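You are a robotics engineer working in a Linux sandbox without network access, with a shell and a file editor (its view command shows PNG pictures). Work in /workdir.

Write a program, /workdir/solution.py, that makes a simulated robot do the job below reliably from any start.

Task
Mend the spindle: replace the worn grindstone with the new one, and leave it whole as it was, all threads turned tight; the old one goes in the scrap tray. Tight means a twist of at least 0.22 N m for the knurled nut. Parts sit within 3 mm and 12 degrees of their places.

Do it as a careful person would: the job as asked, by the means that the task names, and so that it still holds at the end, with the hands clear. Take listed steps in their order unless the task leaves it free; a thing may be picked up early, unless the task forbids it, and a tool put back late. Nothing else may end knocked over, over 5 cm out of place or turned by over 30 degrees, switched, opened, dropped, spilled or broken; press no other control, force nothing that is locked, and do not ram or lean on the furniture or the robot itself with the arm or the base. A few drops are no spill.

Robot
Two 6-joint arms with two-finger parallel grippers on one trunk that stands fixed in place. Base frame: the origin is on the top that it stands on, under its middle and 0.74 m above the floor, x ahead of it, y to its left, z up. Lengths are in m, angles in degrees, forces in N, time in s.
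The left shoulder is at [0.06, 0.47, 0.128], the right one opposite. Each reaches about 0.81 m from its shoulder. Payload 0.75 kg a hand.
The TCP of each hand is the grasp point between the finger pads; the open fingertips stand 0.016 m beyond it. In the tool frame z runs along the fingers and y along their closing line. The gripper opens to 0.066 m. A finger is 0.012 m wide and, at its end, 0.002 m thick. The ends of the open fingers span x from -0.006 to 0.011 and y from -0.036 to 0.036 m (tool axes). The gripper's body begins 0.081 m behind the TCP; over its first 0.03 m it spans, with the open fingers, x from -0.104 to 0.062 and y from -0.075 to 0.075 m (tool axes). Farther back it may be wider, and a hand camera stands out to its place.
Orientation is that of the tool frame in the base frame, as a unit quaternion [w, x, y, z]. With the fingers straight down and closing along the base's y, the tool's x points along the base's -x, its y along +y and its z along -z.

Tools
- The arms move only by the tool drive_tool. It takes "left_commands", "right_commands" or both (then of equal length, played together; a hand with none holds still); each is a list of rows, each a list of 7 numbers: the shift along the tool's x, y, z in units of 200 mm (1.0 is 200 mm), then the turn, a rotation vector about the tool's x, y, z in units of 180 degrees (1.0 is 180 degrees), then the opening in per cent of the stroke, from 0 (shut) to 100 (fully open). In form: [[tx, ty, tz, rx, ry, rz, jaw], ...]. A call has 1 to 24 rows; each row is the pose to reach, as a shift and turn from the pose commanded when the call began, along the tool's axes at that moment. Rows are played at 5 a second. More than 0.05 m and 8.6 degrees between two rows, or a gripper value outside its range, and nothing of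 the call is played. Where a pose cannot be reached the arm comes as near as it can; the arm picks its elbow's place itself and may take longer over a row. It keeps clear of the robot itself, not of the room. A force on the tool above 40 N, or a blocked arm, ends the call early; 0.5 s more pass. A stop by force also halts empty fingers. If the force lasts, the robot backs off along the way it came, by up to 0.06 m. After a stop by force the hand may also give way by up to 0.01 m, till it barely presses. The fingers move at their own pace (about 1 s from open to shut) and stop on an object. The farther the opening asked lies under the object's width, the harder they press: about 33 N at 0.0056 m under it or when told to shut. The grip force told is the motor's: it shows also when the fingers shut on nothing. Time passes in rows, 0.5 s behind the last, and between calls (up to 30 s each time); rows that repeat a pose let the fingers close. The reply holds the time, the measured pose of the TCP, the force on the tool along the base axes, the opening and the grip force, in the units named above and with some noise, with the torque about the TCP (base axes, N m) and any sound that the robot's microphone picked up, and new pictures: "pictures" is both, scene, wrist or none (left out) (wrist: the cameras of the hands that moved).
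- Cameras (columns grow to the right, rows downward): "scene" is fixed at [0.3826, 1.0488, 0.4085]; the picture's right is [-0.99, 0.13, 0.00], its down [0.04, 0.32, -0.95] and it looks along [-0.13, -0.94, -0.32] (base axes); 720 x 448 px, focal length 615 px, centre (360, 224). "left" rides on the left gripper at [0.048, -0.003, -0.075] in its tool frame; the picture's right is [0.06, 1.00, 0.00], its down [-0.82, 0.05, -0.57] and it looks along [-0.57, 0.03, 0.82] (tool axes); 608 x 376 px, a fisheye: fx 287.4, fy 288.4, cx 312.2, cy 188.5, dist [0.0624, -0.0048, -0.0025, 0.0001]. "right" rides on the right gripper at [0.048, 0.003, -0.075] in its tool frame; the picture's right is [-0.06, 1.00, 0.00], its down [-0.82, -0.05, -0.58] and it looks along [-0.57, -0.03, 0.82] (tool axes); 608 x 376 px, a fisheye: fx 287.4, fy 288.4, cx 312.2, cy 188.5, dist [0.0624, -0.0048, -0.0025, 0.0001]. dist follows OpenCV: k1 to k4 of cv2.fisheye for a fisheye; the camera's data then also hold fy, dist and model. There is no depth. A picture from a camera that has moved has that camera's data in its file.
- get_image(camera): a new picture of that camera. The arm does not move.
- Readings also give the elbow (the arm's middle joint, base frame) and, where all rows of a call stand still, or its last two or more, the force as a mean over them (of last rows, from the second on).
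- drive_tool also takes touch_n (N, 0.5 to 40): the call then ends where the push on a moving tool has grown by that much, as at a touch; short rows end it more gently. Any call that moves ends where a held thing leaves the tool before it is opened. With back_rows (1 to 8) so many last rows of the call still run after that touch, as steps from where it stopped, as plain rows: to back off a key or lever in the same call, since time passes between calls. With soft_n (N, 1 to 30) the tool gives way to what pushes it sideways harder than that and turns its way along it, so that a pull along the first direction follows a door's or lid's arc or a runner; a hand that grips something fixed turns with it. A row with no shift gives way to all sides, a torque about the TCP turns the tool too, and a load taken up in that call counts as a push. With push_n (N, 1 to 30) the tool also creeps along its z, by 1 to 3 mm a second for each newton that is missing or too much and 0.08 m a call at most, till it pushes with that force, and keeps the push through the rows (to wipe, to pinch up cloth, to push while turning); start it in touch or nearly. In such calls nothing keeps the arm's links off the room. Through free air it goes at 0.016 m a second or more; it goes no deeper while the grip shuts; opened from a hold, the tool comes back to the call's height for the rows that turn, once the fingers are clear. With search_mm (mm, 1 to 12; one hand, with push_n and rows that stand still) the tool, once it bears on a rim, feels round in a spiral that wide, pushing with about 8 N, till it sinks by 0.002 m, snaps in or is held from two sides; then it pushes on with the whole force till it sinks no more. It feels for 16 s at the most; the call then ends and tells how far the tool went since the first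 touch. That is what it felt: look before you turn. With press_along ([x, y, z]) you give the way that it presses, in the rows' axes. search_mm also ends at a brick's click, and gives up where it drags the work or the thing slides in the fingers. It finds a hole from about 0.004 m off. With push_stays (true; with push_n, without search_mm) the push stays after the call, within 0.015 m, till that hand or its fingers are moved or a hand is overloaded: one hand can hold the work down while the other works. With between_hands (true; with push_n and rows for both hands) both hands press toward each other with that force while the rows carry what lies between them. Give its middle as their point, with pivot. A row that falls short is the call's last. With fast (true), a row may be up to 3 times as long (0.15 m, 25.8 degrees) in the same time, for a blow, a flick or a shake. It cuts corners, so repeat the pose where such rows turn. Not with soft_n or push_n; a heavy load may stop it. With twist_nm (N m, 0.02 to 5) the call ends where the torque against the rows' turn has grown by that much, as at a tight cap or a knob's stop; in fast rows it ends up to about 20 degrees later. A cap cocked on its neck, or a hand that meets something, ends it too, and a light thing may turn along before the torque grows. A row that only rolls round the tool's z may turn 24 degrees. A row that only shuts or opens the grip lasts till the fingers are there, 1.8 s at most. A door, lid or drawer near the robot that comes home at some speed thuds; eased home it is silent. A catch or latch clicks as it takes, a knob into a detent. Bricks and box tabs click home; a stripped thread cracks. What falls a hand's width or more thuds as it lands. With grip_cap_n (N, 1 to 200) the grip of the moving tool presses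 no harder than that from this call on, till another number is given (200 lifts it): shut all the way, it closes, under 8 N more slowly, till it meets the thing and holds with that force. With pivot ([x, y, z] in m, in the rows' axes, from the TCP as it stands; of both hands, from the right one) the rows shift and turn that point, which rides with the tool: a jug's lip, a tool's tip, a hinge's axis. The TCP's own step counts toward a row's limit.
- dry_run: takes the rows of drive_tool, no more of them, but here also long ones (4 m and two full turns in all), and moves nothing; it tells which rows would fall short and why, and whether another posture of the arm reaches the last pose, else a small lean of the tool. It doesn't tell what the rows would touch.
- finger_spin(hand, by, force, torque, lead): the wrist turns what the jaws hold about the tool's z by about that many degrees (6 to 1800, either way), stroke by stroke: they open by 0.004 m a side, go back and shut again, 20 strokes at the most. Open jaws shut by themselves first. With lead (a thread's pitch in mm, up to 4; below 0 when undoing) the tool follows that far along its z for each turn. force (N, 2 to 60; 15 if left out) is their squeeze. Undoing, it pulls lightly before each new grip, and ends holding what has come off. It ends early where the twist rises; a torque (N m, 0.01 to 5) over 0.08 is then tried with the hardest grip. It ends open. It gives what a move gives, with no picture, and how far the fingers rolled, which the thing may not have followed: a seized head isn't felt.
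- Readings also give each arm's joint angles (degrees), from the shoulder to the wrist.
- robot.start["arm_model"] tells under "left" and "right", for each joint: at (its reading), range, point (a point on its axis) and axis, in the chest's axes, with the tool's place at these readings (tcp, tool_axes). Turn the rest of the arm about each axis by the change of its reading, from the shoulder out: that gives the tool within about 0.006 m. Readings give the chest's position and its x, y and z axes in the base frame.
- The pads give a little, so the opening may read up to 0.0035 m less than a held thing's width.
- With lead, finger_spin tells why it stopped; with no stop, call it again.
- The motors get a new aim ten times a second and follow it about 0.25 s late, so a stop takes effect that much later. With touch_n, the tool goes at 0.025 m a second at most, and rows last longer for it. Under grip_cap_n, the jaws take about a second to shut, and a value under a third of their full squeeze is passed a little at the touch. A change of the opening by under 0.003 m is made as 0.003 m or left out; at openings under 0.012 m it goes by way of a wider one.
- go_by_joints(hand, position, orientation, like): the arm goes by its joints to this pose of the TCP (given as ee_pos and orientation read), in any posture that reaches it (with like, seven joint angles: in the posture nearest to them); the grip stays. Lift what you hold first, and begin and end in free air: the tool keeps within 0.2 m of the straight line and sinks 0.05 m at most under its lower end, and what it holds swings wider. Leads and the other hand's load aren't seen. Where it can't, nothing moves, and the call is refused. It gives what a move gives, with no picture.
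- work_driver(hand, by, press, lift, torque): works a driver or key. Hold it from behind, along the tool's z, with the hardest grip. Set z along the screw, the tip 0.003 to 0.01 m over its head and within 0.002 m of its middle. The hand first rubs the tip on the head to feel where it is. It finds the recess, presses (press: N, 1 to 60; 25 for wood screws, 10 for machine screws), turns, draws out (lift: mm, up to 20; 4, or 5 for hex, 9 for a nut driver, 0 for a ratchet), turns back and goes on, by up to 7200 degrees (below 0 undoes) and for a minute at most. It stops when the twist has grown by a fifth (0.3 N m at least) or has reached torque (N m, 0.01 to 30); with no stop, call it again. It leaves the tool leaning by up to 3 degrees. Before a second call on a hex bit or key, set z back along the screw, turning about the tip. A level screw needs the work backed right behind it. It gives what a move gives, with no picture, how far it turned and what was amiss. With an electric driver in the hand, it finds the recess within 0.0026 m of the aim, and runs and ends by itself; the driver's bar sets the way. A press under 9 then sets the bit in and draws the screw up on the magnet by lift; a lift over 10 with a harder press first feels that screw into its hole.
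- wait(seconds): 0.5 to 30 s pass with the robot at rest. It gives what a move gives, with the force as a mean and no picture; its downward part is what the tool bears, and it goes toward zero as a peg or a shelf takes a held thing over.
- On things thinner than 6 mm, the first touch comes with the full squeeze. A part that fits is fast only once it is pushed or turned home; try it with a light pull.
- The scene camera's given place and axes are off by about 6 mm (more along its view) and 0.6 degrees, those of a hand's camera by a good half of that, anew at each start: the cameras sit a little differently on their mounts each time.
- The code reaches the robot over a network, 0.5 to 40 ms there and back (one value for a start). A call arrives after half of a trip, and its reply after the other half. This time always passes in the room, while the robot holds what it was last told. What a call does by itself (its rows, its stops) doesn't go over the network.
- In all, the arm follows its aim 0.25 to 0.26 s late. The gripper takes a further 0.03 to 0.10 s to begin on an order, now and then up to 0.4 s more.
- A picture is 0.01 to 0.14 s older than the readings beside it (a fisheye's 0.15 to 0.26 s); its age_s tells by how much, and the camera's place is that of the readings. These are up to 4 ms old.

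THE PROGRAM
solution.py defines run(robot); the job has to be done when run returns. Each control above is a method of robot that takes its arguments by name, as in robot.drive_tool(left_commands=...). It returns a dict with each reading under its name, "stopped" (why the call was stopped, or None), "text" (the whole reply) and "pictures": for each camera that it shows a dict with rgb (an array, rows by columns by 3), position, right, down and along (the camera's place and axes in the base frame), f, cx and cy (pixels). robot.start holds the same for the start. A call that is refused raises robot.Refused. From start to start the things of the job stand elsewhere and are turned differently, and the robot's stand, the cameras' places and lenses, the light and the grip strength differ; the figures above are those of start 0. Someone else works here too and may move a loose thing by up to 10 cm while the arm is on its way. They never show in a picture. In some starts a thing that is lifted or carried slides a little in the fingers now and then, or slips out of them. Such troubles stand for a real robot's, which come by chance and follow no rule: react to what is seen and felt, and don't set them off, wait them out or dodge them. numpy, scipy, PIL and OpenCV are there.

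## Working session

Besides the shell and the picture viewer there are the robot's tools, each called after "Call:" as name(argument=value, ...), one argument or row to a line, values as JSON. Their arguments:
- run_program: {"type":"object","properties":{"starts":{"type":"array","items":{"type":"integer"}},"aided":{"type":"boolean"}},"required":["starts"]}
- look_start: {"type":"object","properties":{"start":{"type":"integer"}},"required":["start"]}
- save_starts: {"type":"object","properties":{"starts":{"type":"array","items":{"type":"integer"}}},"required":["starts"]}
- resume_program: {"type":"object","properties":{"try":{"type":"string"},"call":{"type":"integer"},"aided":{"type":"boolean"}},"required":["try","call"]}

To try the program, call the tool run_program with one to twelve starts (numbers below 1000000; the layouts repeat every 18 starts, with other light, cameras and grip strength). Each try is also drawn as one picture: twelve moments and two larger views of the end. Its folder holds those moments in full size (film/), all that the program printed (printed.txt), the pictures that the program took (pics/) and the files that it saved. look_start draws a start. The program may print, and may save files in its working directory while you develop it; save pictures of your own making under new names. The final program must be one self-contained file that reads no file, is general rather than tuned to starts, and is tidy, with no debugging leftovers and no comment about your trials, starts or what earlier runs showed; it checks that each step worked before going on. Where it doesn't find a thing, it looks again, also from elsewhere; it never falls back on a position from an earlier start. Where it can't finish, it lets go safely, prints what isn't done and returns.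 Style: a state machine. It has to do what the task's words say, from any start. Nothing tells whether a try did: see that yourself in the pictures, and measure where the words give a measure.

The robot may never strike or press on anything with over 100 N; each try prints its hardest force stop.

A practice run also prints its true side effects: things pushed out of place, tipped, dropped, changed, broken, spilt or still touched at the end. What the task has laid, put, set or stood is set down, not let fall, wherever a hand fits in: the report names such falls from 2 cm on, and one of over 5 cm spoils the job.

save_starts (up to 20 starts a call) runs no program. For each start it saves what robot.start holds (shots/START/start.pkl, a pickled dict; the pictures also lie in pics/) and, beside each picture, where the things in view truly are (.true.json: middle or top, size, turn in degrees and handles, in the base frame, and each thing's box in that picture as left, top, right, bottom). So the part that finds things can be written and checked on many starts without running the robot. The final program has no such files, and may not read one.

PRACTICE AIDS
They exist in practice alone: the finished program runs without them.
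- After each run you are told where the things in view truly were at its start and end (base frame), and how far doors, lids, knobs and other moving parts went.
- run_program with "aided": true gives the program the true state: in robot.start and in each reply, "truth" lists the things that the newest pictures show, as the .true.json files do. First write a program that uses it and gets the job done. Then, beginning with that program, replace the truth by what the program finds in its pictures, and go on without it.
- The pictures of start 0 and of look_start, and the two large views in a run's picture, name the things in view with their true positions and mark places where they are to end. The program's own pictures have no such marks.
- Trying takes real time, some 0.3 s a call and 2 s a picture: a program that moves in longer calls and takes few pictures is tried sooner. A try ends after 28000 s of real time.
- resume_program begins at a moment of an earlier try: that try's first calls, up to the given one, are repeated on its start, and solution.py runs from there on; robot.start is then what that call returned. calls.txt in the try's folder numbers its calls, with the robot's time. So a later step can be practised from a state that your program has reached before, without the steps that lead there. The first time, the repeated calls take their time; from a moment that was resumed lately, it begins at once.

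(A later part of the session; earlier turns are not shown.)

View /workdir/view/m.png

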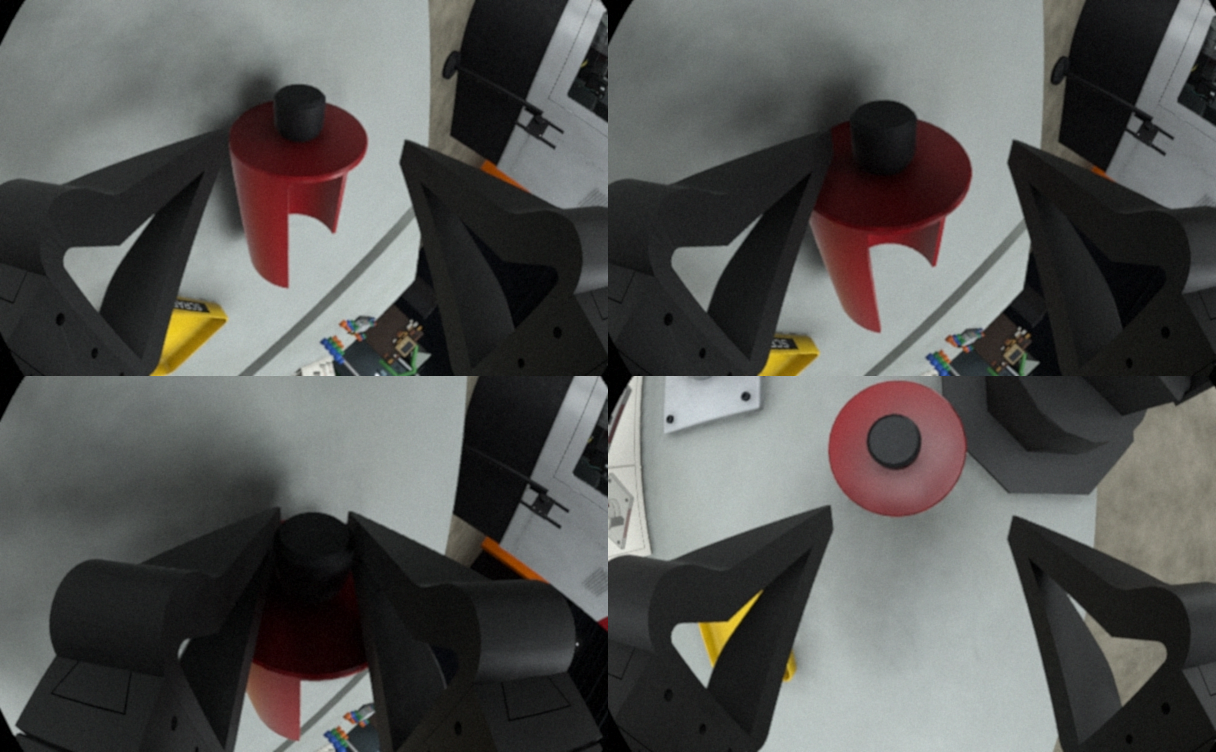

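```bash
cd /workdir; ls; wc -l dev/src/*.py; ls runs | tail -15
```

```text
dev
pics
runs
shots
solution.py
start0
view
  157 dev/src/a_geometry.py
  186 dev/src/b_photo.py
  492 dev/src/c_things.py
  269 dev/src/d_arm.py
  210 dev/src/e_room.py
  730 dev/src/f_job.py
 2044 total
035_start94
035_start95
035_start97
036_start108
036_start109
036_start110
036_start111
036_start112
036_start113
036_start115
036_start119
036_start121
036_start122
036_start123
036_start125
```

```bash
cd /workdir; cat dev/src/f_job.py | head -520
```

```text
# ---------------------------------------------------------------------------------------- job

PITCH = 0.00175
THREAD_LENGTH = 0.01            # how far above its seat the nut leaves the thread
TIGHT, FIRM = 0.26, 0.33        # N m as read: what is enough, and what is aimed for
SNAP_FORCE = 35.0               # the hardest press on the guard, N
SETBACKS = 6                    # so often a state may fail
ROUNDS = 6                      # so often a part may be taken up within one step
SURVEY = (([0.38, 0.37, 0.32], -15, 0), ([0.27, 0.25, 0.32], -20, 0), ([0.2, 0.2, 0.36], 35, 30),
          ([0.15, 0.2, 0.32], -15, 18), ([0.2, 0.3, 0.32], -70, 12))    # left TCP, yaw and lean
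SIGHTS = np.array([[-0.04, 0, 0.18], [-0.055, 0, 0.24], [-0.065, 0, 0.28]])     # in the tool frame
SIGHTS_PAST_LOAD = np.array([[-0.01, side * 0.15, z] for side in (-1, 1) for z in (0.17, 0.22)])


class State(Enum):
    SURVEY = 'find the spindle, the tray and the new stone'
    GAUGE = 'measure where they stand'
    GUARD_OFF = 'take off the guard'
    NUT_OFF = 'unscrew the nut'
    FLANGE_OFF = 'take off the flange'
    WORN_OUT = 'put the worn stone in the scrap tray'
    NEW_IN = 'fit the new stone'
    FLANGE_ON = 'fit the flange'
    NUT_ON = 'start the nut on its thread'
    NUT_DOWN = 'run the nut down'
    NUT_TIGHT = 'tighten the nut'
    GUARD_ON = 'fit the guard'
    CHECK = 'check that all is in place'
    DONE = 'done'


def cheapest(costs):
    """Index of the least of an array of costs."""
    if not np.isfinite(costs).any():
        raise Setback('no pose within reach is clear of the things around')
    return np.unravel_index(np.argmin(costs), np.shape(costs))


class Job:
    """The state machine.  Each state is a method, which may name a state to go back to."""

    def __init__(self, robot):
        self.robot = robot
        self.arms = [Arm(robot, 'left'), Arm(robot, 'right')]
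        self.parts = spindle_parts()
        self.worn, self.flange, self.nut, self.guard, self.new = self.parts
        self.room = Room(self.arms, self.parts)
        self.worker = self.arms[0]      # the arm that is nearer to the spindle
        self.gauged = []                # the arms whose joint offsets have been learnt
        self.views = []                 # (arm, photo) of the survey
        self.stroke = (0, 0)            # the yaws between which the hand turns the nut
        self.nut_lean = 0
        self.setbacks = dict.fromkeys(State, 0)
        self.state = State.SURVEY

    def run(self):
        order = list(State)
        while self.state is not State.DONE and self.setbacks[self.state] < SETBACKS:
            state = self.state
            try:
                self.state = getattr(self, state.name.lower())() or order[order.index(state) + 1]
            except (Setback, self.robot.Refused) as trouble:
                print(f'Trouble while trying to {state.value}: {trouble}')
                self.attempt(self.recover)
            self.setbacks[state] += order.index(self.state) <= order.index(state)
        if self.state is not State.DONE:
            print('Not done:', '; '.join(s.value for s in order[order.index(self.state):-1]))
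        self.leave()

    def attempt(self, action, *arguments):
        try:
            action(*arguments)
        except (Setback, self.robot.Refused) as trouble:
            print(f'Trouble: {trouble}')

    def recover(self):
        """Note what has been dropped, and free the hands that carry nothing."""
        for arm in self.arms:
            if arm.load:
                arm.set_fingers(0)
                if not arm.grips(arm.load):
                    part, arm.load = arm.load, None
                    part.place, part.tumble = 'lost', None
                    part.foot = arm.load_pose()[:3, 3] * [1, 1, 0]
            if not arm.load and arm.opening < FULL_OPENING:
                arm.set_fingers(FULL_OPENING)

    def leave(self):
        """Set down whatever is held, and take both hands out of the way."""
        self.attempt(self.recover)
        for arm in self.arms:
            if arm.load:
                self.attempt(self.park, arm, 'table')
            if arm.load:
                self.attempt(arm.lower, raised(arm.pose(), -arm.load_pose()[2, 3] - 0.01))
                self.attempt(self.let_go, arm, 'table')
        for arm in self.arms:
            self.attempt(self.retire, arm)

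    # ------------------------------------------------------------------------------- states

    def survey(self):
        self.views = []
        shift = 0.02 * (self.setbacks[State.SURVEY] + self.setbacks[State.GAUGE])
        for arm in self.arms:
            pictures = []
            for (x, y, z), yaw, lean in SURVEY:
                point = [x + shift, (y + shift * np.sin(130 * shift)) * arm.sign, z]
                self.go(arm, hand_pose(point, (yaw + 300 * shift) * arm.sign, lean))
                pictures.append(arm.picture())
            arm.fit_mount(pictures)
            self.views += [(arm, arm.photo_of(picture)) for picture in pictures]
        for part, height in ((self.guard, PLATE_TOP), (self.new, 0)):
            guesses = [guess for _, photo in self.views for guess in part_guesses(
                photo, part, photo.pose[:3, 3] * [1, 1, 0] + [0.05, 0, height], 0.4, 1)]
            scores, feet = [score for score, _ in guesses], [pose[:3, 3] for _, pose in guesses]
            if max(scores, default=0) < 0.2:
                raise Setback(f'the {part.name} was not seen')
            support = [np.dot(scores, distance(feet, foot) < 0.04) for foot in feet]
            part.foot = feet[np.argmax(np.add(support, scores))]
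        self.new.place = 'table'
        self.place_tray([photo for _, photo in self.views], [0.3, 0], 0.55)

    def gauge(self):
        room, guard = self.room, self.guard
        self.worker = min(self.arms, key=lambda arm: distance(arm.shoulder, guard.foot))
        helper = next(arm for arm in self.arms if arm is not self.worker)
        calibration, looks = Calibration(self.arms, guard), []
        for arm, slant in ((helper, 25), (self.worker, 30), (self.worker, 12)):
            point, side = guard.foot + 0.05 * UP, 70 * self.setbacks[State.GAUGE] + arm.sign * 110
            if arm is helper and self.look_costs(arm, point, slant, side)[1].min() > 5:
                continue
            photo = self.look_at(arm, point, slant, side)
            if calibration.learn(arm, photo, guard.foot):
                guard.foot = calibration.spindle()[:3, 3] + PLATE_TOP * UP
                looks = looks or [v for v in self.views if calibration.learn(*v, guard.foot)]
                looks.append((arm, photo))
            elif arm is self.worker:
                print('The spindle does not show clearly')
                return State.SURVEY if self.setbacks[State.GAUGE] % 2 else State.GAUGE
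        self.gauged = list(calibration.last_joints)
        axis, yaw = calibration.spindle()[:3, 3], heading(calibration.spindle()[:3, 0])
        fits = sum(guard_fit(arm.place_photo(photo), guard, axis + PLATE_TOP * UP, [yaw, yaw + 180])
                   for arm, photo in looks)
        guard.yaw = wrapped(yaw + 180 * np.argmax(fits))
        room.spindle = upright(axis, guard.yaw)
        for part in room.stack():
            part.foot = room.seat(part)
        photos = [arm.place_photo(photo) for arm, photo in self.views + looks[-1:]
                  if arm in self.gauged]
        self.place_tray(photos, room.tray[:2, 3], 0.09)
        known = [block.hull(0.012) for block in room.blocks()]
        room.leaflet, room.ground = find_leaflet(photos, axis, known), 0
        points = grid(np.arange(0, 0.6, 0.005), span(0.5, 0.005))
        bare = blur(bare_table(photos, axis, points), 4) > 0.96
        room.spots = points[::4, ::4][bare[::4, ::4]]
        self.choose_stroke()

    def guard_off(self):
        self.take_off(self.guard)

    def nut_off(self):
        nut = self.nut
        self.seek_lost()
        if nut.place == 'spindle':
            self.unscrew()
        self.take_off(nut)

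    def flange_off(self):
        self.take_off(self.flange)

    def worn_out(self):
        if self.worn.place != 'tray':
            self.let_go(self.bring(self.worn, 'tray'), 'tray')
        self.check_tray()

    def new_in(self):
        self.put_on(self.new)

    def flange_on(self):
        self.put_on(self.flange)

    def nut_on(self):
        arm, nut = self.worker, self.nut
        self.seek_lost()
        if nut.place == 'spindle':
            self.grip_nut(self.stroke[1])
        else:
            self.bring(nut, 'spindle')
            nut.foot = arm.load_pose()[:3, 3]
        self.roll_nut(max(self.stroke[0] - self.stroke[1], -200), twist_nm=0.2)
        if arm.comes_up(10):
            arm.load, nut.place = nut, 'hand'
            arm.move(0.02, pace=0.01)
            raise Setback('the nut has not caught the thread')
        arm.load, nut.place = None, 'spindle'

    def nut_down(self):
        for _ in range(self.most_strokes()):
            near_seat = self.nut_rise() < 0.0015 + PITCH * (self.stroke[1] - self.stroke[0]) / 360
            pace = ROW_TURN if near_seat else self.nut_pace()
            if self.turn_nut(*self.stroke[::-1], turn=pace, twist_nm=0.2):
                if self.nut_rise() < 0.003:
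                    return State.NUT_TIGHT
                break
        print('The nut does not come to its seat, and is taken off for a new start')
        self.unscrew()
        return State.NUT_ON

    def nut_tight(self):
        arm, nut = self.worker, self.nut
        self.grip_nut(self.stroke[1])
        at_rest, twist, straining = arm.twist(), 0, 0
        for _ in range(25):
            arm.move(0, -1.2, nut.foot)
            twist = max(twist, at_rest - arm.twist())
            straining += twist > 0.15
            if twist >= FIRM or straining > 7:
                break
        arm.move(0, 1.0, nut.foot)
        arm.set_fingers(nut.opening)
        if not straining:
            return State.NUT_DOWN
        if twist < TIGHT:
            raise Setback(f'the nut took only {twist:.2f} N m')
        arm.move(nut.bite + 0.025, pace=0.012)

    def guard_on(self):
        self.put_on(self.guard)

    def check(self):
        guard, spindle = self.guard, self.room.spindle
        self.face_guard()
        turned = abs(wrapped(guard.yaw - heading(spindle[:3, 0])))
        if distance(guard.foot, spindle[:3, 3]) > 0.006 or turned > 12 or guard.tumble is not None:
            print('The guard does not sit in its place')
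            self.take(guard, 'spindle')
            return State.GUARD_ON

    # ------------------------------------------------------------------------------ looking

    def go(self, arm, pose):
        for other in self.arms:
            if other is not arm:
                self.retire(other)
        self.room.travel(arm, pose)

    def retire(self, arm):
        if np.linalg.norm((arm.pose() - arm.rest_pose)[:3, 3]) > 0.07:
            self.room.travel(arm, arm.rest_pose)

    def look_costs(self, arm, point, slant=0, side=None):
        """Tool poses that show a point, best from `slant` degrees toward the heading `side`."""
        sights = SIGHTS_PAST_LOAD if arm.load else SIGHTS
        poses = hand_pose(point, YAWS, np.c_[np.arange(-30, 41, 10)], sights[:, None, None])
        eye = (poses @ arm.mount)[..., :3, 3] - point
        askew = np.degrees(np.arctan2(distance(eye, [0, 0]), eye[..., 2])) - slant
        costs = self.room.cost(arm, poses) + (askew / 20) ** 2 + 2 * np.linalg.norm(eye, axis=-1)
        costs += angle_between(poses, arm.pose()) / 200
        if side is not None:
            costs += (wrapped(heading(eye) - side) / 50) ** 2
        return poses, costs

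    def viewer(self, point):
        """The arm that best sees a point."""
        return min(self.arms, key=lambda arm: self.look_costs(arm, point)[1].min()
                   + distance(arm.pose()[:3, 3], point))

    def look_at(self, arm, point, slant=0, side=None):
        """Take a photo of a point, with the given arm or else with the one that sees it best."""
        arm = arm or self.viewer(point)
        if not arm.load and arm.opening < FULL_OPENING:
            arm.set_fingers(FULL_OPENING)
        poses, costs = self.look_costs(arm, point, slant, side)
        self.go(arm, poses[cheapest(costs)])
        return self.check_hold(arm, arm.load) if arm.load else arm.photo()

    def spot(self, photo, part, near, reach):
        """Look for a part in a photo, and note where it stands.  Returns whether it is there."""
        others = [other.foot for other in self.parts
                  if other is not part and other.place in ('table', 'tray')]
        for score, pose in part_guesses(photo, part, near, reach):
            if score > part.faintest and all(distance(pose[:3, 3], foot) > 0.02 for foot in others):
                pose, quality = fit_part(photo, part, pose, spread(0.1, [0.002, 0.002, 0.003]))
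                if quality > 0.52:
                    part.foot = pose[:3, 3]
                    return True
        return False

    def track(self, photo, part):
        """Measure anew where a part is that cannot be far off.  Returns whether it is there."""
        if part.tumble is not None:
            pose, quality, _ = fit_lying([photo], part, part.pose, spread([1.5, 1.5, 0.1], 0.004), 20)
            if quality > 0.42:
                part.tumble, part.foot = pose, pose[:3, 3]
            return quality > 0.42
        pose, quality = fit_part(photo, part, part.pose, spread(0.1, 0.002), search=12)
        if quality > 0.3:
            part.foot = pose[:3, 3]
        return quality > 0.3

    def seek_lost(self):
        for part in self.parts:
            if part.place == 'lost':
                self.seek(part)

    def seek(self, part):
        """Find a part that is not where it was: look there, then farther and farther around."""
        last, seat = part.middle * [1, 1, 0], self.room.seat(part)
        if distance(last, seat) < 0.03:
            part.place = 'spindle'
            part.put(upright(seat + THREAD_LENGTH * UP * (part is self.nut), part.yaw))
            if self.track(self.look_at(self.worker, part.foot + part.height * UP, 15), part):
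                return
        part.place, examined = 'lost', []
        rings = [circle(r, 0, count)[:, :3] for r, count in ((0, 1), (0.15, 5), (0.3, 9))]
        for point in last + np.vstack(rings):
            if min(self.look_costs(arm, point)[1].min() for arm in self.arms) > 12:
                continue
            photo = self.without_others(self.look_at(None, point), part)
            for pose, quality, _ in find_lying([photo], part, point, 0.2)[:12]:
                middle = apply(pose, [part.height / 2 * UP])[0]
                if quality > 0.5 and all(distance(middle, other) > 0.02 for other in examined):
                    examined.append(middle)
                    if self.examine(part, middle):
                        return
        raise Setback(f'the {part.name} is not to be seen')

    def without_others(self, photo, part):
        """Mask the parts in a photo that might be taken for the one that is sought."""
        for other in self.parts:
            if other is not part and other.place not in ('hand', 'lost'):
                mask_part(photo, other, other.pose)
        return photo

    def examine(self, part, point):
        """Learn from two sides how a part lies near a point.  Returns whether it is there."""
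        axis = self.room.spindle[:3, 3]
        arm, side = self.viewer(point), heading(point - axis)
        if self.look_costs(arm, point)[1].min() > 12:
            return False
        photos = [self.without_others(self.look_at(arm, point, 28, side + turn), part)
                  for turn in (-60, 60)]
        levels = (0, part.seat) if distance(point, axis) < 0.07 else (0,)
        fits = [fit for z in levels for fit in find_lying(photos, part, np.r_[point[:2], z], 0.05)]
        pose, quality, proof = max(fits, key=lambda fit: fit[2], default=(None, 0, 0))
        if quality < 0.58 or proof < 50:
            return False
        part.put(pose)
        threaded = part.tumble is None and distance(part.foot, axis) < 0.012
        part.place = 'spindle' if threaded else 'table'
        return True

    def place_tray(self, photos, near, reach):
        pose, share = max((find_tray(photo, near, reach) for photo in photos), key=lambda f: f[1])
        if share < 0.5:
            raise Setback('the tray was not seen')
        self.room.tray = pose

    def face_guard(self):
        """Look at the guard's open side, to learn where it stands and how it is turned."""
        guard, yaws = self.guard, np.arange(-180, 180)
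        for turn in (50, -50, 130, -130, 0):
            if guard.tumble is not None:
                return
            photo = self.look_at(None, guard.foot + 0.05 * UP, 32, guard.yaw - 90 + turn)
            if not self.spot(photo, guard, guard.foot, 0.12):
                self.seek(guard)
                continue
            fits = guard_fit(photo, guard, guard.foot, yaws)
            best = np.argmax(fits)
            if fits[best] - fits[abs(wrapped(yaws - yaws[best])) > 15].max() > 1.5:
                guard.yaw = yaws[best]
                return
        raise Setback('the open side of the guard does not show')

    def check_hold(self, arm, part):
        """Measure how a part sits between the fingers.  Returns the photo, the part masked."""
        photo, pose, quality = arm.photo(), arm.load_pose(), 1
        if arm.holds_askew():
            seen, clarity, _ = fit_lying([photo], part, pose, spread([3, 3, 0.1], 0.003))
            pose = seen if clarity > 0.55 else pose
        else:
            pose, quality = fit_part(photo, part, pose, spread(0.1, 0.003), search=14)
            seen, better = fit_part(photo, part, pose, spread([4, 4, 0.1], 0.003), search=8)
            glaring = better > quality + 0.1 and angle_between(seen, pose) > 8
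            if glaring or (part in (self.guard, self.new) and better > quality - 0.03):
                pose, quality = seen, better
        if quality < 0.3 or not arm.grips(part):
            raise Setback(f'the {part.name} does not sit well in the hand')
        arm.hold = inverse(arm.pose()) @ pose
        mask_part(photo, part, pose)
        return photo

    def check_tray(self):
        """See that the worn stone lies in the tray."""
        room, worn = self.room, self.worn
        photo = self.look_at(None, worn.foot)
        if not self.spot(photo, worn, worn.foot, 0.12):
            self.seek(worn)
            photo = self.look_at(None, worn.foot)
        mask_part(photo, worn, worn.pose)
        self.place_tray([photo], room.tray[:2, 3], 0.15)
        inside = abs(inverse(room.tray) @ worn.pose)[:2, 3] < TRAY_HALF - worn.radius + 0.008
        worn.place = 'tray' if inside.all() and worn.tumble is None else 'table'
        if worn.place != 'tray':
            raise Setback('the worn stone does not lie in the tray')

    # ----------------------------------------------------------------------------- planning

    def grip_costs(self, arm, part, foot):
        """The cost of each grip on a part at a place, indexed [lean, yaw]."""
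        return self.room.handling_cost(arm, part, part.grip(foot, YAWS, np.c_[LEANS]), foot)

    def fitting_costs(self, arm, part, poses):
        """The cost of tool poses for fitting a part.

        The arm's errors cancel where it goes on from the stance in which its seat was seen."""
        costs = self.room.handling_cost(arm, part, poses, self.room.seat(part))
        possible = np.isfinite(costs) & (arm is self.worker)
        return np.where(possible, (angle_between(poses, part.stance) / 4.5) ** 2, np.inf)

    def onward_costs(self, arm, part, goal):
        """For each grip on a part as it stands, the cost of reaching its goal with that grip."""
        costs = np.zeros((len(LEANS), len(YAWS)))
        if goal == 'tray':
            costs = self.grip_costs(arm, part, self.room.tray[:3, 3] + TRAY_FLOOR * UP)
        elif goal == 'spindle':
            turn = heading(part.home[:3, 0]) - part.yaw if part is self.guard else 0
            poses = part.grip(self.room.seat(part), YAWS + turn, np.c_[LEANS])
            costs = self.fitting_costs(arm, part, poses)
        return costs if part is self.guard else np.tile(costs.min(axis=1)[:, None], len(YAWS))

    def choose_stroke(self):
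        """Decide at which lean, and between which yaws, the hand is to turn the nut."""
        costs, steps = self.grip_costs(self.worker, self.nut, self.nut.foot), np.arange(5, 29)
        strokes = [np.mean([np.roll(costs, -k, axis=1) for k in range(n + 1)], axis=0) + 20 / n
                   for n in steps]
        length, lean, yaw = cheapest(np.array(strokes))
        self.stroke, self.nut_lean = (YAWS[yaw], YAWS[yaw] + 10 * steps[length]), LEANS[lean]

    def choose_grip(self, part, goal):
        """The arm and the tool pose with which to take a part."""
        arms, uses = ([self.worker], 2) if part.place == 'spindle' else (self.arms, 1)
        if part.tumble is None:
            grips = part.grip(part.foot, YAWS, np.c_[LEANS])
            costs = [np.minimum(self.onward_costs(arm, part, goal), part.relay_cost)
                     + uses * self.grip_costs(arm, part, part.foot) for arm in arms]
        else:
            grips = part.tumbled_grips()
            costs = [self.room.righting_cost(arm, part, grips) for arm in arms]
        failed = sum(angle_between(grips, grip) < 25 for grip in part.tried)
        arm, lean, yaw = cheapest(np.array(costs) + failed)
        return arms[arm], grips[lean, yaw]

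    def choose_spot(self, arm, goal):
        """The pose in which to park the load, so that it can be taken on to its goal."""
        room, part = self.room, arm.load
        spots = room.spots[room.gaps(room.spots) > part.radius + 0.025]
        spots = spots[distance(spots, part.foot) > 0.04 * (part.foot[2] < 0.01)]
        costs = 4 * distance(spots, room.spindle[:3, 3])
        for other in self.parts:
            if other is not part and other.place != 'lost':
                wanted = 0.18 if self.guard in (part, other) else 0.1
                costs += 15 * np.maximum(wanted - distance(spots, other.foot), 0)
        costs += 15 * np.maximum(0.1 + 0.7 * part.height - distance(spots, room.tray[:3, 3]), 0)
        onward = {each: self.onward_costs(each, part, goal).min(axis=1) for each in self.arms}
        onward = {each: later for each, later in onward.items() if np.isfinite(later).any()}
        stance = upright(np.zeros(3), part.yaw)
        if arm.holds_askew():
            stances, stance_costs = releases(part, arm.hold)
            stance = stances[cheapest(stance_costs)]
        best, unavoidable = (np.inf, None), min(map(min, onward.values()), default=np.inf) + 1
        for k in np.argsort(costs):
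            if costs[k] + unavoidable >= best[0]:
                break
            poses = upright(spots[k], YAWS) @ stance
            tools = poses @ inverse(arm.hold)
            here = room.handling_cost(arm, part, tools, spots[k]) + costs[k]
            here += angle_between(tools, arm.pose()) / 300
            if here.min() < best[0]:
                here += min((self.grip_costs(each, part, spots[k]).min(axis=1) + later).min()
                            for each, later in onward.items())
                best = min(best, (here.min(), poses[np.argmin(here)]), key=lambda found: found[0])
        if best[1] is None:
            raise Setback(f'there is no place to set the {part.name} down')
        return best[1]

    # ----------------------------------------------------------------------------- handling

    def take_off(self, part):
        """Lift a part off the spindle and leave it standing on the table."""
        for _ in range(ROUNDS):
            self.seek_lost()
            if part.place == 'table' and part.tumble is None and part.foot[2] < PLATE_TOP - 0.003:
                return
            self.park(self.take(part, 'table'), 'spindle')
        raise Setback(f'the {part.name} does not stay standing')

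    def put_on(self, part):
        """Fit a part to the spindle, and see that it has stayed there."""
        self.seek_lost()
        if part.place != 'spindle' or part is self.guard:
            arm = self.bring(part, 'spindle')
            self.let_go(arm, 'spindle')
            if self.track(arm.photo(), part):
                return
        self.seek(part)
        if part.place != 'spindle':
            raise Setback(f'the {part.name} has not stayed on the spindle')

    def take(self, part, goal):
        """Get a part into a hand, wherever it is.  Returns the arm that has it."""
        for _ in range(ROUNDS):
            if part.place == 'hand':
                return next(arm for arm in self.arms if arm.load is part)
            self.seek_lost()
            if part is self.guard and part.home is not None:
```

```bash
cd /workdir; sed -n 520,740p dev/src/f_job.py
```

```text
            if part is self.guard and part.home is not None:
                self.face_guard()
            try:
                arm, grip = self.choose_grip(part, goal)
            except Setback:
                if part is self.guard or distance(part.middle, self.guard.middle) > 0.2:
                    raise
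                self.park(self.take(self.guard, 'table'), 'spindle')
                continue
            part.tried += (grip,)
            if self.take_hold(arm, part, grip):
                self.note_home(arm, self.new if part is self.worn else part)
                rise = CLEAR_HEIGHT - part.foot[2] if part.place == 'spindle' else 0.03
                arm.load, part.place, part.tried = part, 'hand', ()
                arm.move(rise, pace=0.012)
        raise Setback(f'the {part.name} keeps getting away')

    def note_home(self, arm, part):
        """Remember where the thing in the hand sits, as the place that a part is to go to."""
        if part.home is None:
            part.home, part.stance = arm.load_pose(), arm.pose()

    def take_hold(self, arm, part, grip):
        """Close the fingers on a part.  Returns False if it turns out to lie elsewhere."""
        lying = part.tumble is not None
        if part is not self.guard and not lying:
            part.yaw = heading(-grip[:3, 0])
        start, in_part = part.foot, inverse(part.pose) @ grip
        if lying:
            arm.set_fingers(FULL_OPENING)
        self.go(arm, part.approach(grip))
        for reach in (0.12, 0.03, 0.03, 0.03):
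            before, photo = part.foot, arm.photo()
            loose = part.place != 'spindle' and not lying
            if not (loose and self.spot(photo, part, before, reach) or self.track(photo, part)):
                part.place = 'lost'
            grip = part.pose @ in_part
            if (part.place == 'lost' or distance(part.foot, start) > 0.025
                    or arm.leeway(arm.joints_for(grip)) < 0.5):
                return False
            if reach < 0.1 and distance(part.foot, before) < 0.0015:
                break
            arm.opening = FULL_OPENING if lying else part.opening
            arm.settle(part.over(grip))
        if not any(not arm.lower(grip, push) or arm.height() - grip[2, 3] < 0.0025
                   for push in (5, 7)):
            raise Setback(f'the fingers do not get round the {part.name}')
        arm.set_fingers(0)
        if not arm.grips(part):
            raise Setback(f'the fingers have not closed on the {part.name}')
        arm.hold = inverse(arm.pose()) @ part.pose
        self.check_hold(arm, part)
        return True

    def bring(self, part, goal):
        """Carry a part till it bears on its goal.  Returns the arm, which still holds it."""
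        for _ in range(ROUNDS):
            arm = self.take(part, goal)
            if not arm.holds_askew():
                if self.fit_on(arm) if goal == 'spindle' else self.lay_in_tray(arm):
                    return arm
                part.relays += 1
            self.park(arm, goal)
            if part.relays > 1:
                part.place = 'lost'
        raise Setback(f'no hand gets the {part.name} to the {goal}')

    def fit_on(self, arm):
        """Lower the load onto the spindle.  Returns False if it needs another grip for that."""
        part = arm.load
        turns = [0] if part is self.guard else np.arange(-180, 180, 3)
        homes = part.home @ upright(np.zeros(3), turns)
        costs = self.fitting_costs(arm, part, homes @ inverse(arm.hold))
        if costs.min() > part.relay_cost + 1:
            return False
        home = homes[cheapest(costs)]
        for shift in np.r_[np.zeros((1, 3)), circle(0.0018, 0, 5)[:, :3]]:
            self.go(arm, raised(home, CLEAR_HEIGHT - part.seat) @ inverse(arm.hold))
            self.check_hold(arm, part)
            if self.slide_on(arm, upright(shift) @ home @ inverse(arm.hold)):
                return True
            arm.move(CLEAR_HEIGHT - arm.load_pose()[2, 3], pace=0.012)
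        return False

    def slide_on(self, arm, seated):
        """Take the load down the shaft to the tool pose `seated`.  Returns if it got there."""
        part = arm.load
        arm.settle(raised(seated, SHAFT_TOP - part.seat + (0.008 if part is self.guard else 0.005)))
        end = raised(seated, THREAD_LENGTH if part is self.nut else 0)
        for push in (5, 7, 7, 7):
            if not arm.lower(raised(end, -0.012), push):
                return False
            if arm.height() - end[2, 3] < 0.004:
                return part is not self.guard or arm.press(end, SNAP_FORCE) or not arm.comes_up(10)
            if push > 5:
                if part is self.guard or not arm.feel_for_hole():
                    return False
                end[:2, 3] = arm.pose()[:2, 3]
        return False

    def lay_in_tray(self, arm):
        """Lower the load into the tray.  Returns False if it needs another grip for that."""
        room = self.room
        for _ in range(5):
            foot = room.tray[:3, 3] + TRAY_FLOOR * UP
            poses = upright(foot, YAWS)
            costs = room.handling_cost(arm, arm.load, poses @ inverse(arm.hold), foot)
            if costs.min() > arm.load.relay_cost + 1:
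                return False
            pose = poses[cheapest(costs)]
            seen, share = find_tray(self.hover(arm, pose), foot, 0.12)
            if share < 0.25:
                self.place_tray([self.look_at(arm, foot)], foot, 0.2)
            elif distance(seen[:3, 3], foot) > 0.012:
                room.tray = seen
            else:
                self.set_down(arm, pose)
                return True
        raise Setback('the tray is not under the hand')

    def park(self, arm, goal):
        pose = self.choose_spot(arm, goal)
        self.hover(arm, pose)
        self.set_down(arm, pose)
        self.let_go(arm, 'table')

    def hover(self, arm, pose):
        """Bring the load just over a pose.  Returns a photo from there."""
        self.go(arm, raised(pose, 0.028) @ inverse(arm.hold))
        return self.check_hold(arm, arm.load)

    def set_down(self, arm, pose):
        """Lower the load till it stands."""
        standing = pose @ inverse(arm.hold)
        if not any(arm.lower(raised(standing, -0.018), push)
                   and arm.height() - standing[2, 3] < 0.011 for push in (5, 7)):
            arm.load.foot = pose[:3, 3]
            raise Setback(f'the {arm.load.name} does not come to stand')

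    def let_go(self, arm, place):
        part = arm.load
        part.put(arm.load_pose())
        arm.set_fingers(min(max(part.opening, arm.read('width') + 0.01), FULL_OPENING))
        arm.load, part.place = None, 'lost' if arm.holds_askew() else place
        part.tumble = None
        arm.move(part.bite + 0.025, pace=0.012)

    # ------------------------------------------------------------------------------ the nut

    def most_strokes(self):
        return int(1.6 * 360 * THREAD_LENGTH / PITCH / (self.stroke[1] - self.stroke[0]))

    def nut_pace(self):
        return max(ROW_TURN, 18 - abs(self.nut_lean))

    def hand_yaw(self):
        middle = np.mean(self.stroke)
        return middle + wrapped(heading(-self.worker.pose()[:3, 0]) - middle)

    def nut_rise(self):
        return self.nut.foot[2] - self.nut.home[2, 3]

    def grip_nut(self, yaw):
        """Bring the open fingers round the nut at a yaw, centre them and close them."""
        arm, nut = self.worker, self.nut
        around = nut.grip(nut.foot, self.hand_yaw(), self.nut_lean)
        if np.linalg.norm((arm.pose() - around)[:3, 3]) > 0.008:
            found = self.take_hold(arm, nut, nut.grip(nut.foot, yaw, self.nut_lean))
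        else:
            arm.set_fingers(nut.opening)
            arm.move(0, yaw - self.hand_yaw(), nut.foot, turn=self.nut_pace(), rest=1)
            found = self.track(arm.photo(), nut)
            grip = nut.grip(nut.foot, yaw, self.nut_lean)
            for _ in range(3):
                if np.linalg.norm((arm.pose() - grip)[:3, 3]) > 0.0014:
                    arm.steer(grip)
            arm.set_fingers(0)
            arm.hold = inverse(arm.pose()) @ upright(nut.foot, yaw)
        if not found or not arm.grips(nut):
            nut.place = 'spindle'
            raise Setback('the fingers have not closed on the nut')

    def roll_nut(self, degrees, **options):
        """Turn the gripped nut along its thread.  Returns whether the twist ended the turn."""
        arm, start = self.worker, self.hand_yaw()
        options.setdefault('turn', self.nut_pace())
        stopped = arm.move(PITCH * degrees / 360, degrees, self.nut.foot, **options)
        self.nut.foot = self.nut.foot + PITCH * (self.hand_yaw() - start) / 360 * UP
        return stopped

    def turn_nut(self, start, end, **options):
        self.grip_nut(start)
        return self.roll_nut(end - start, **options)

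    def unscrew(self):
        """Turn the nut till it comes off, and lift it."""
        arm, nut = self.worker, self.nut
        if nut.home is None:
            self.grip_nut(self.stroke[1])
            self.note_home(arm, nut)
        for _ in range(self.most_strokes()):
            self.turn_nut(*self.stroke)
            if self.nut_rise() > 0.7 * THREAD_LENGTH and arm.comes_up(12):
                arm.load, nut.place = nut, 'hand'
                arm.move(0.02, pace=0.01)
                return
        raise Setback('the nut does not come off')


def run(robot):
    Job(robot).run()
```

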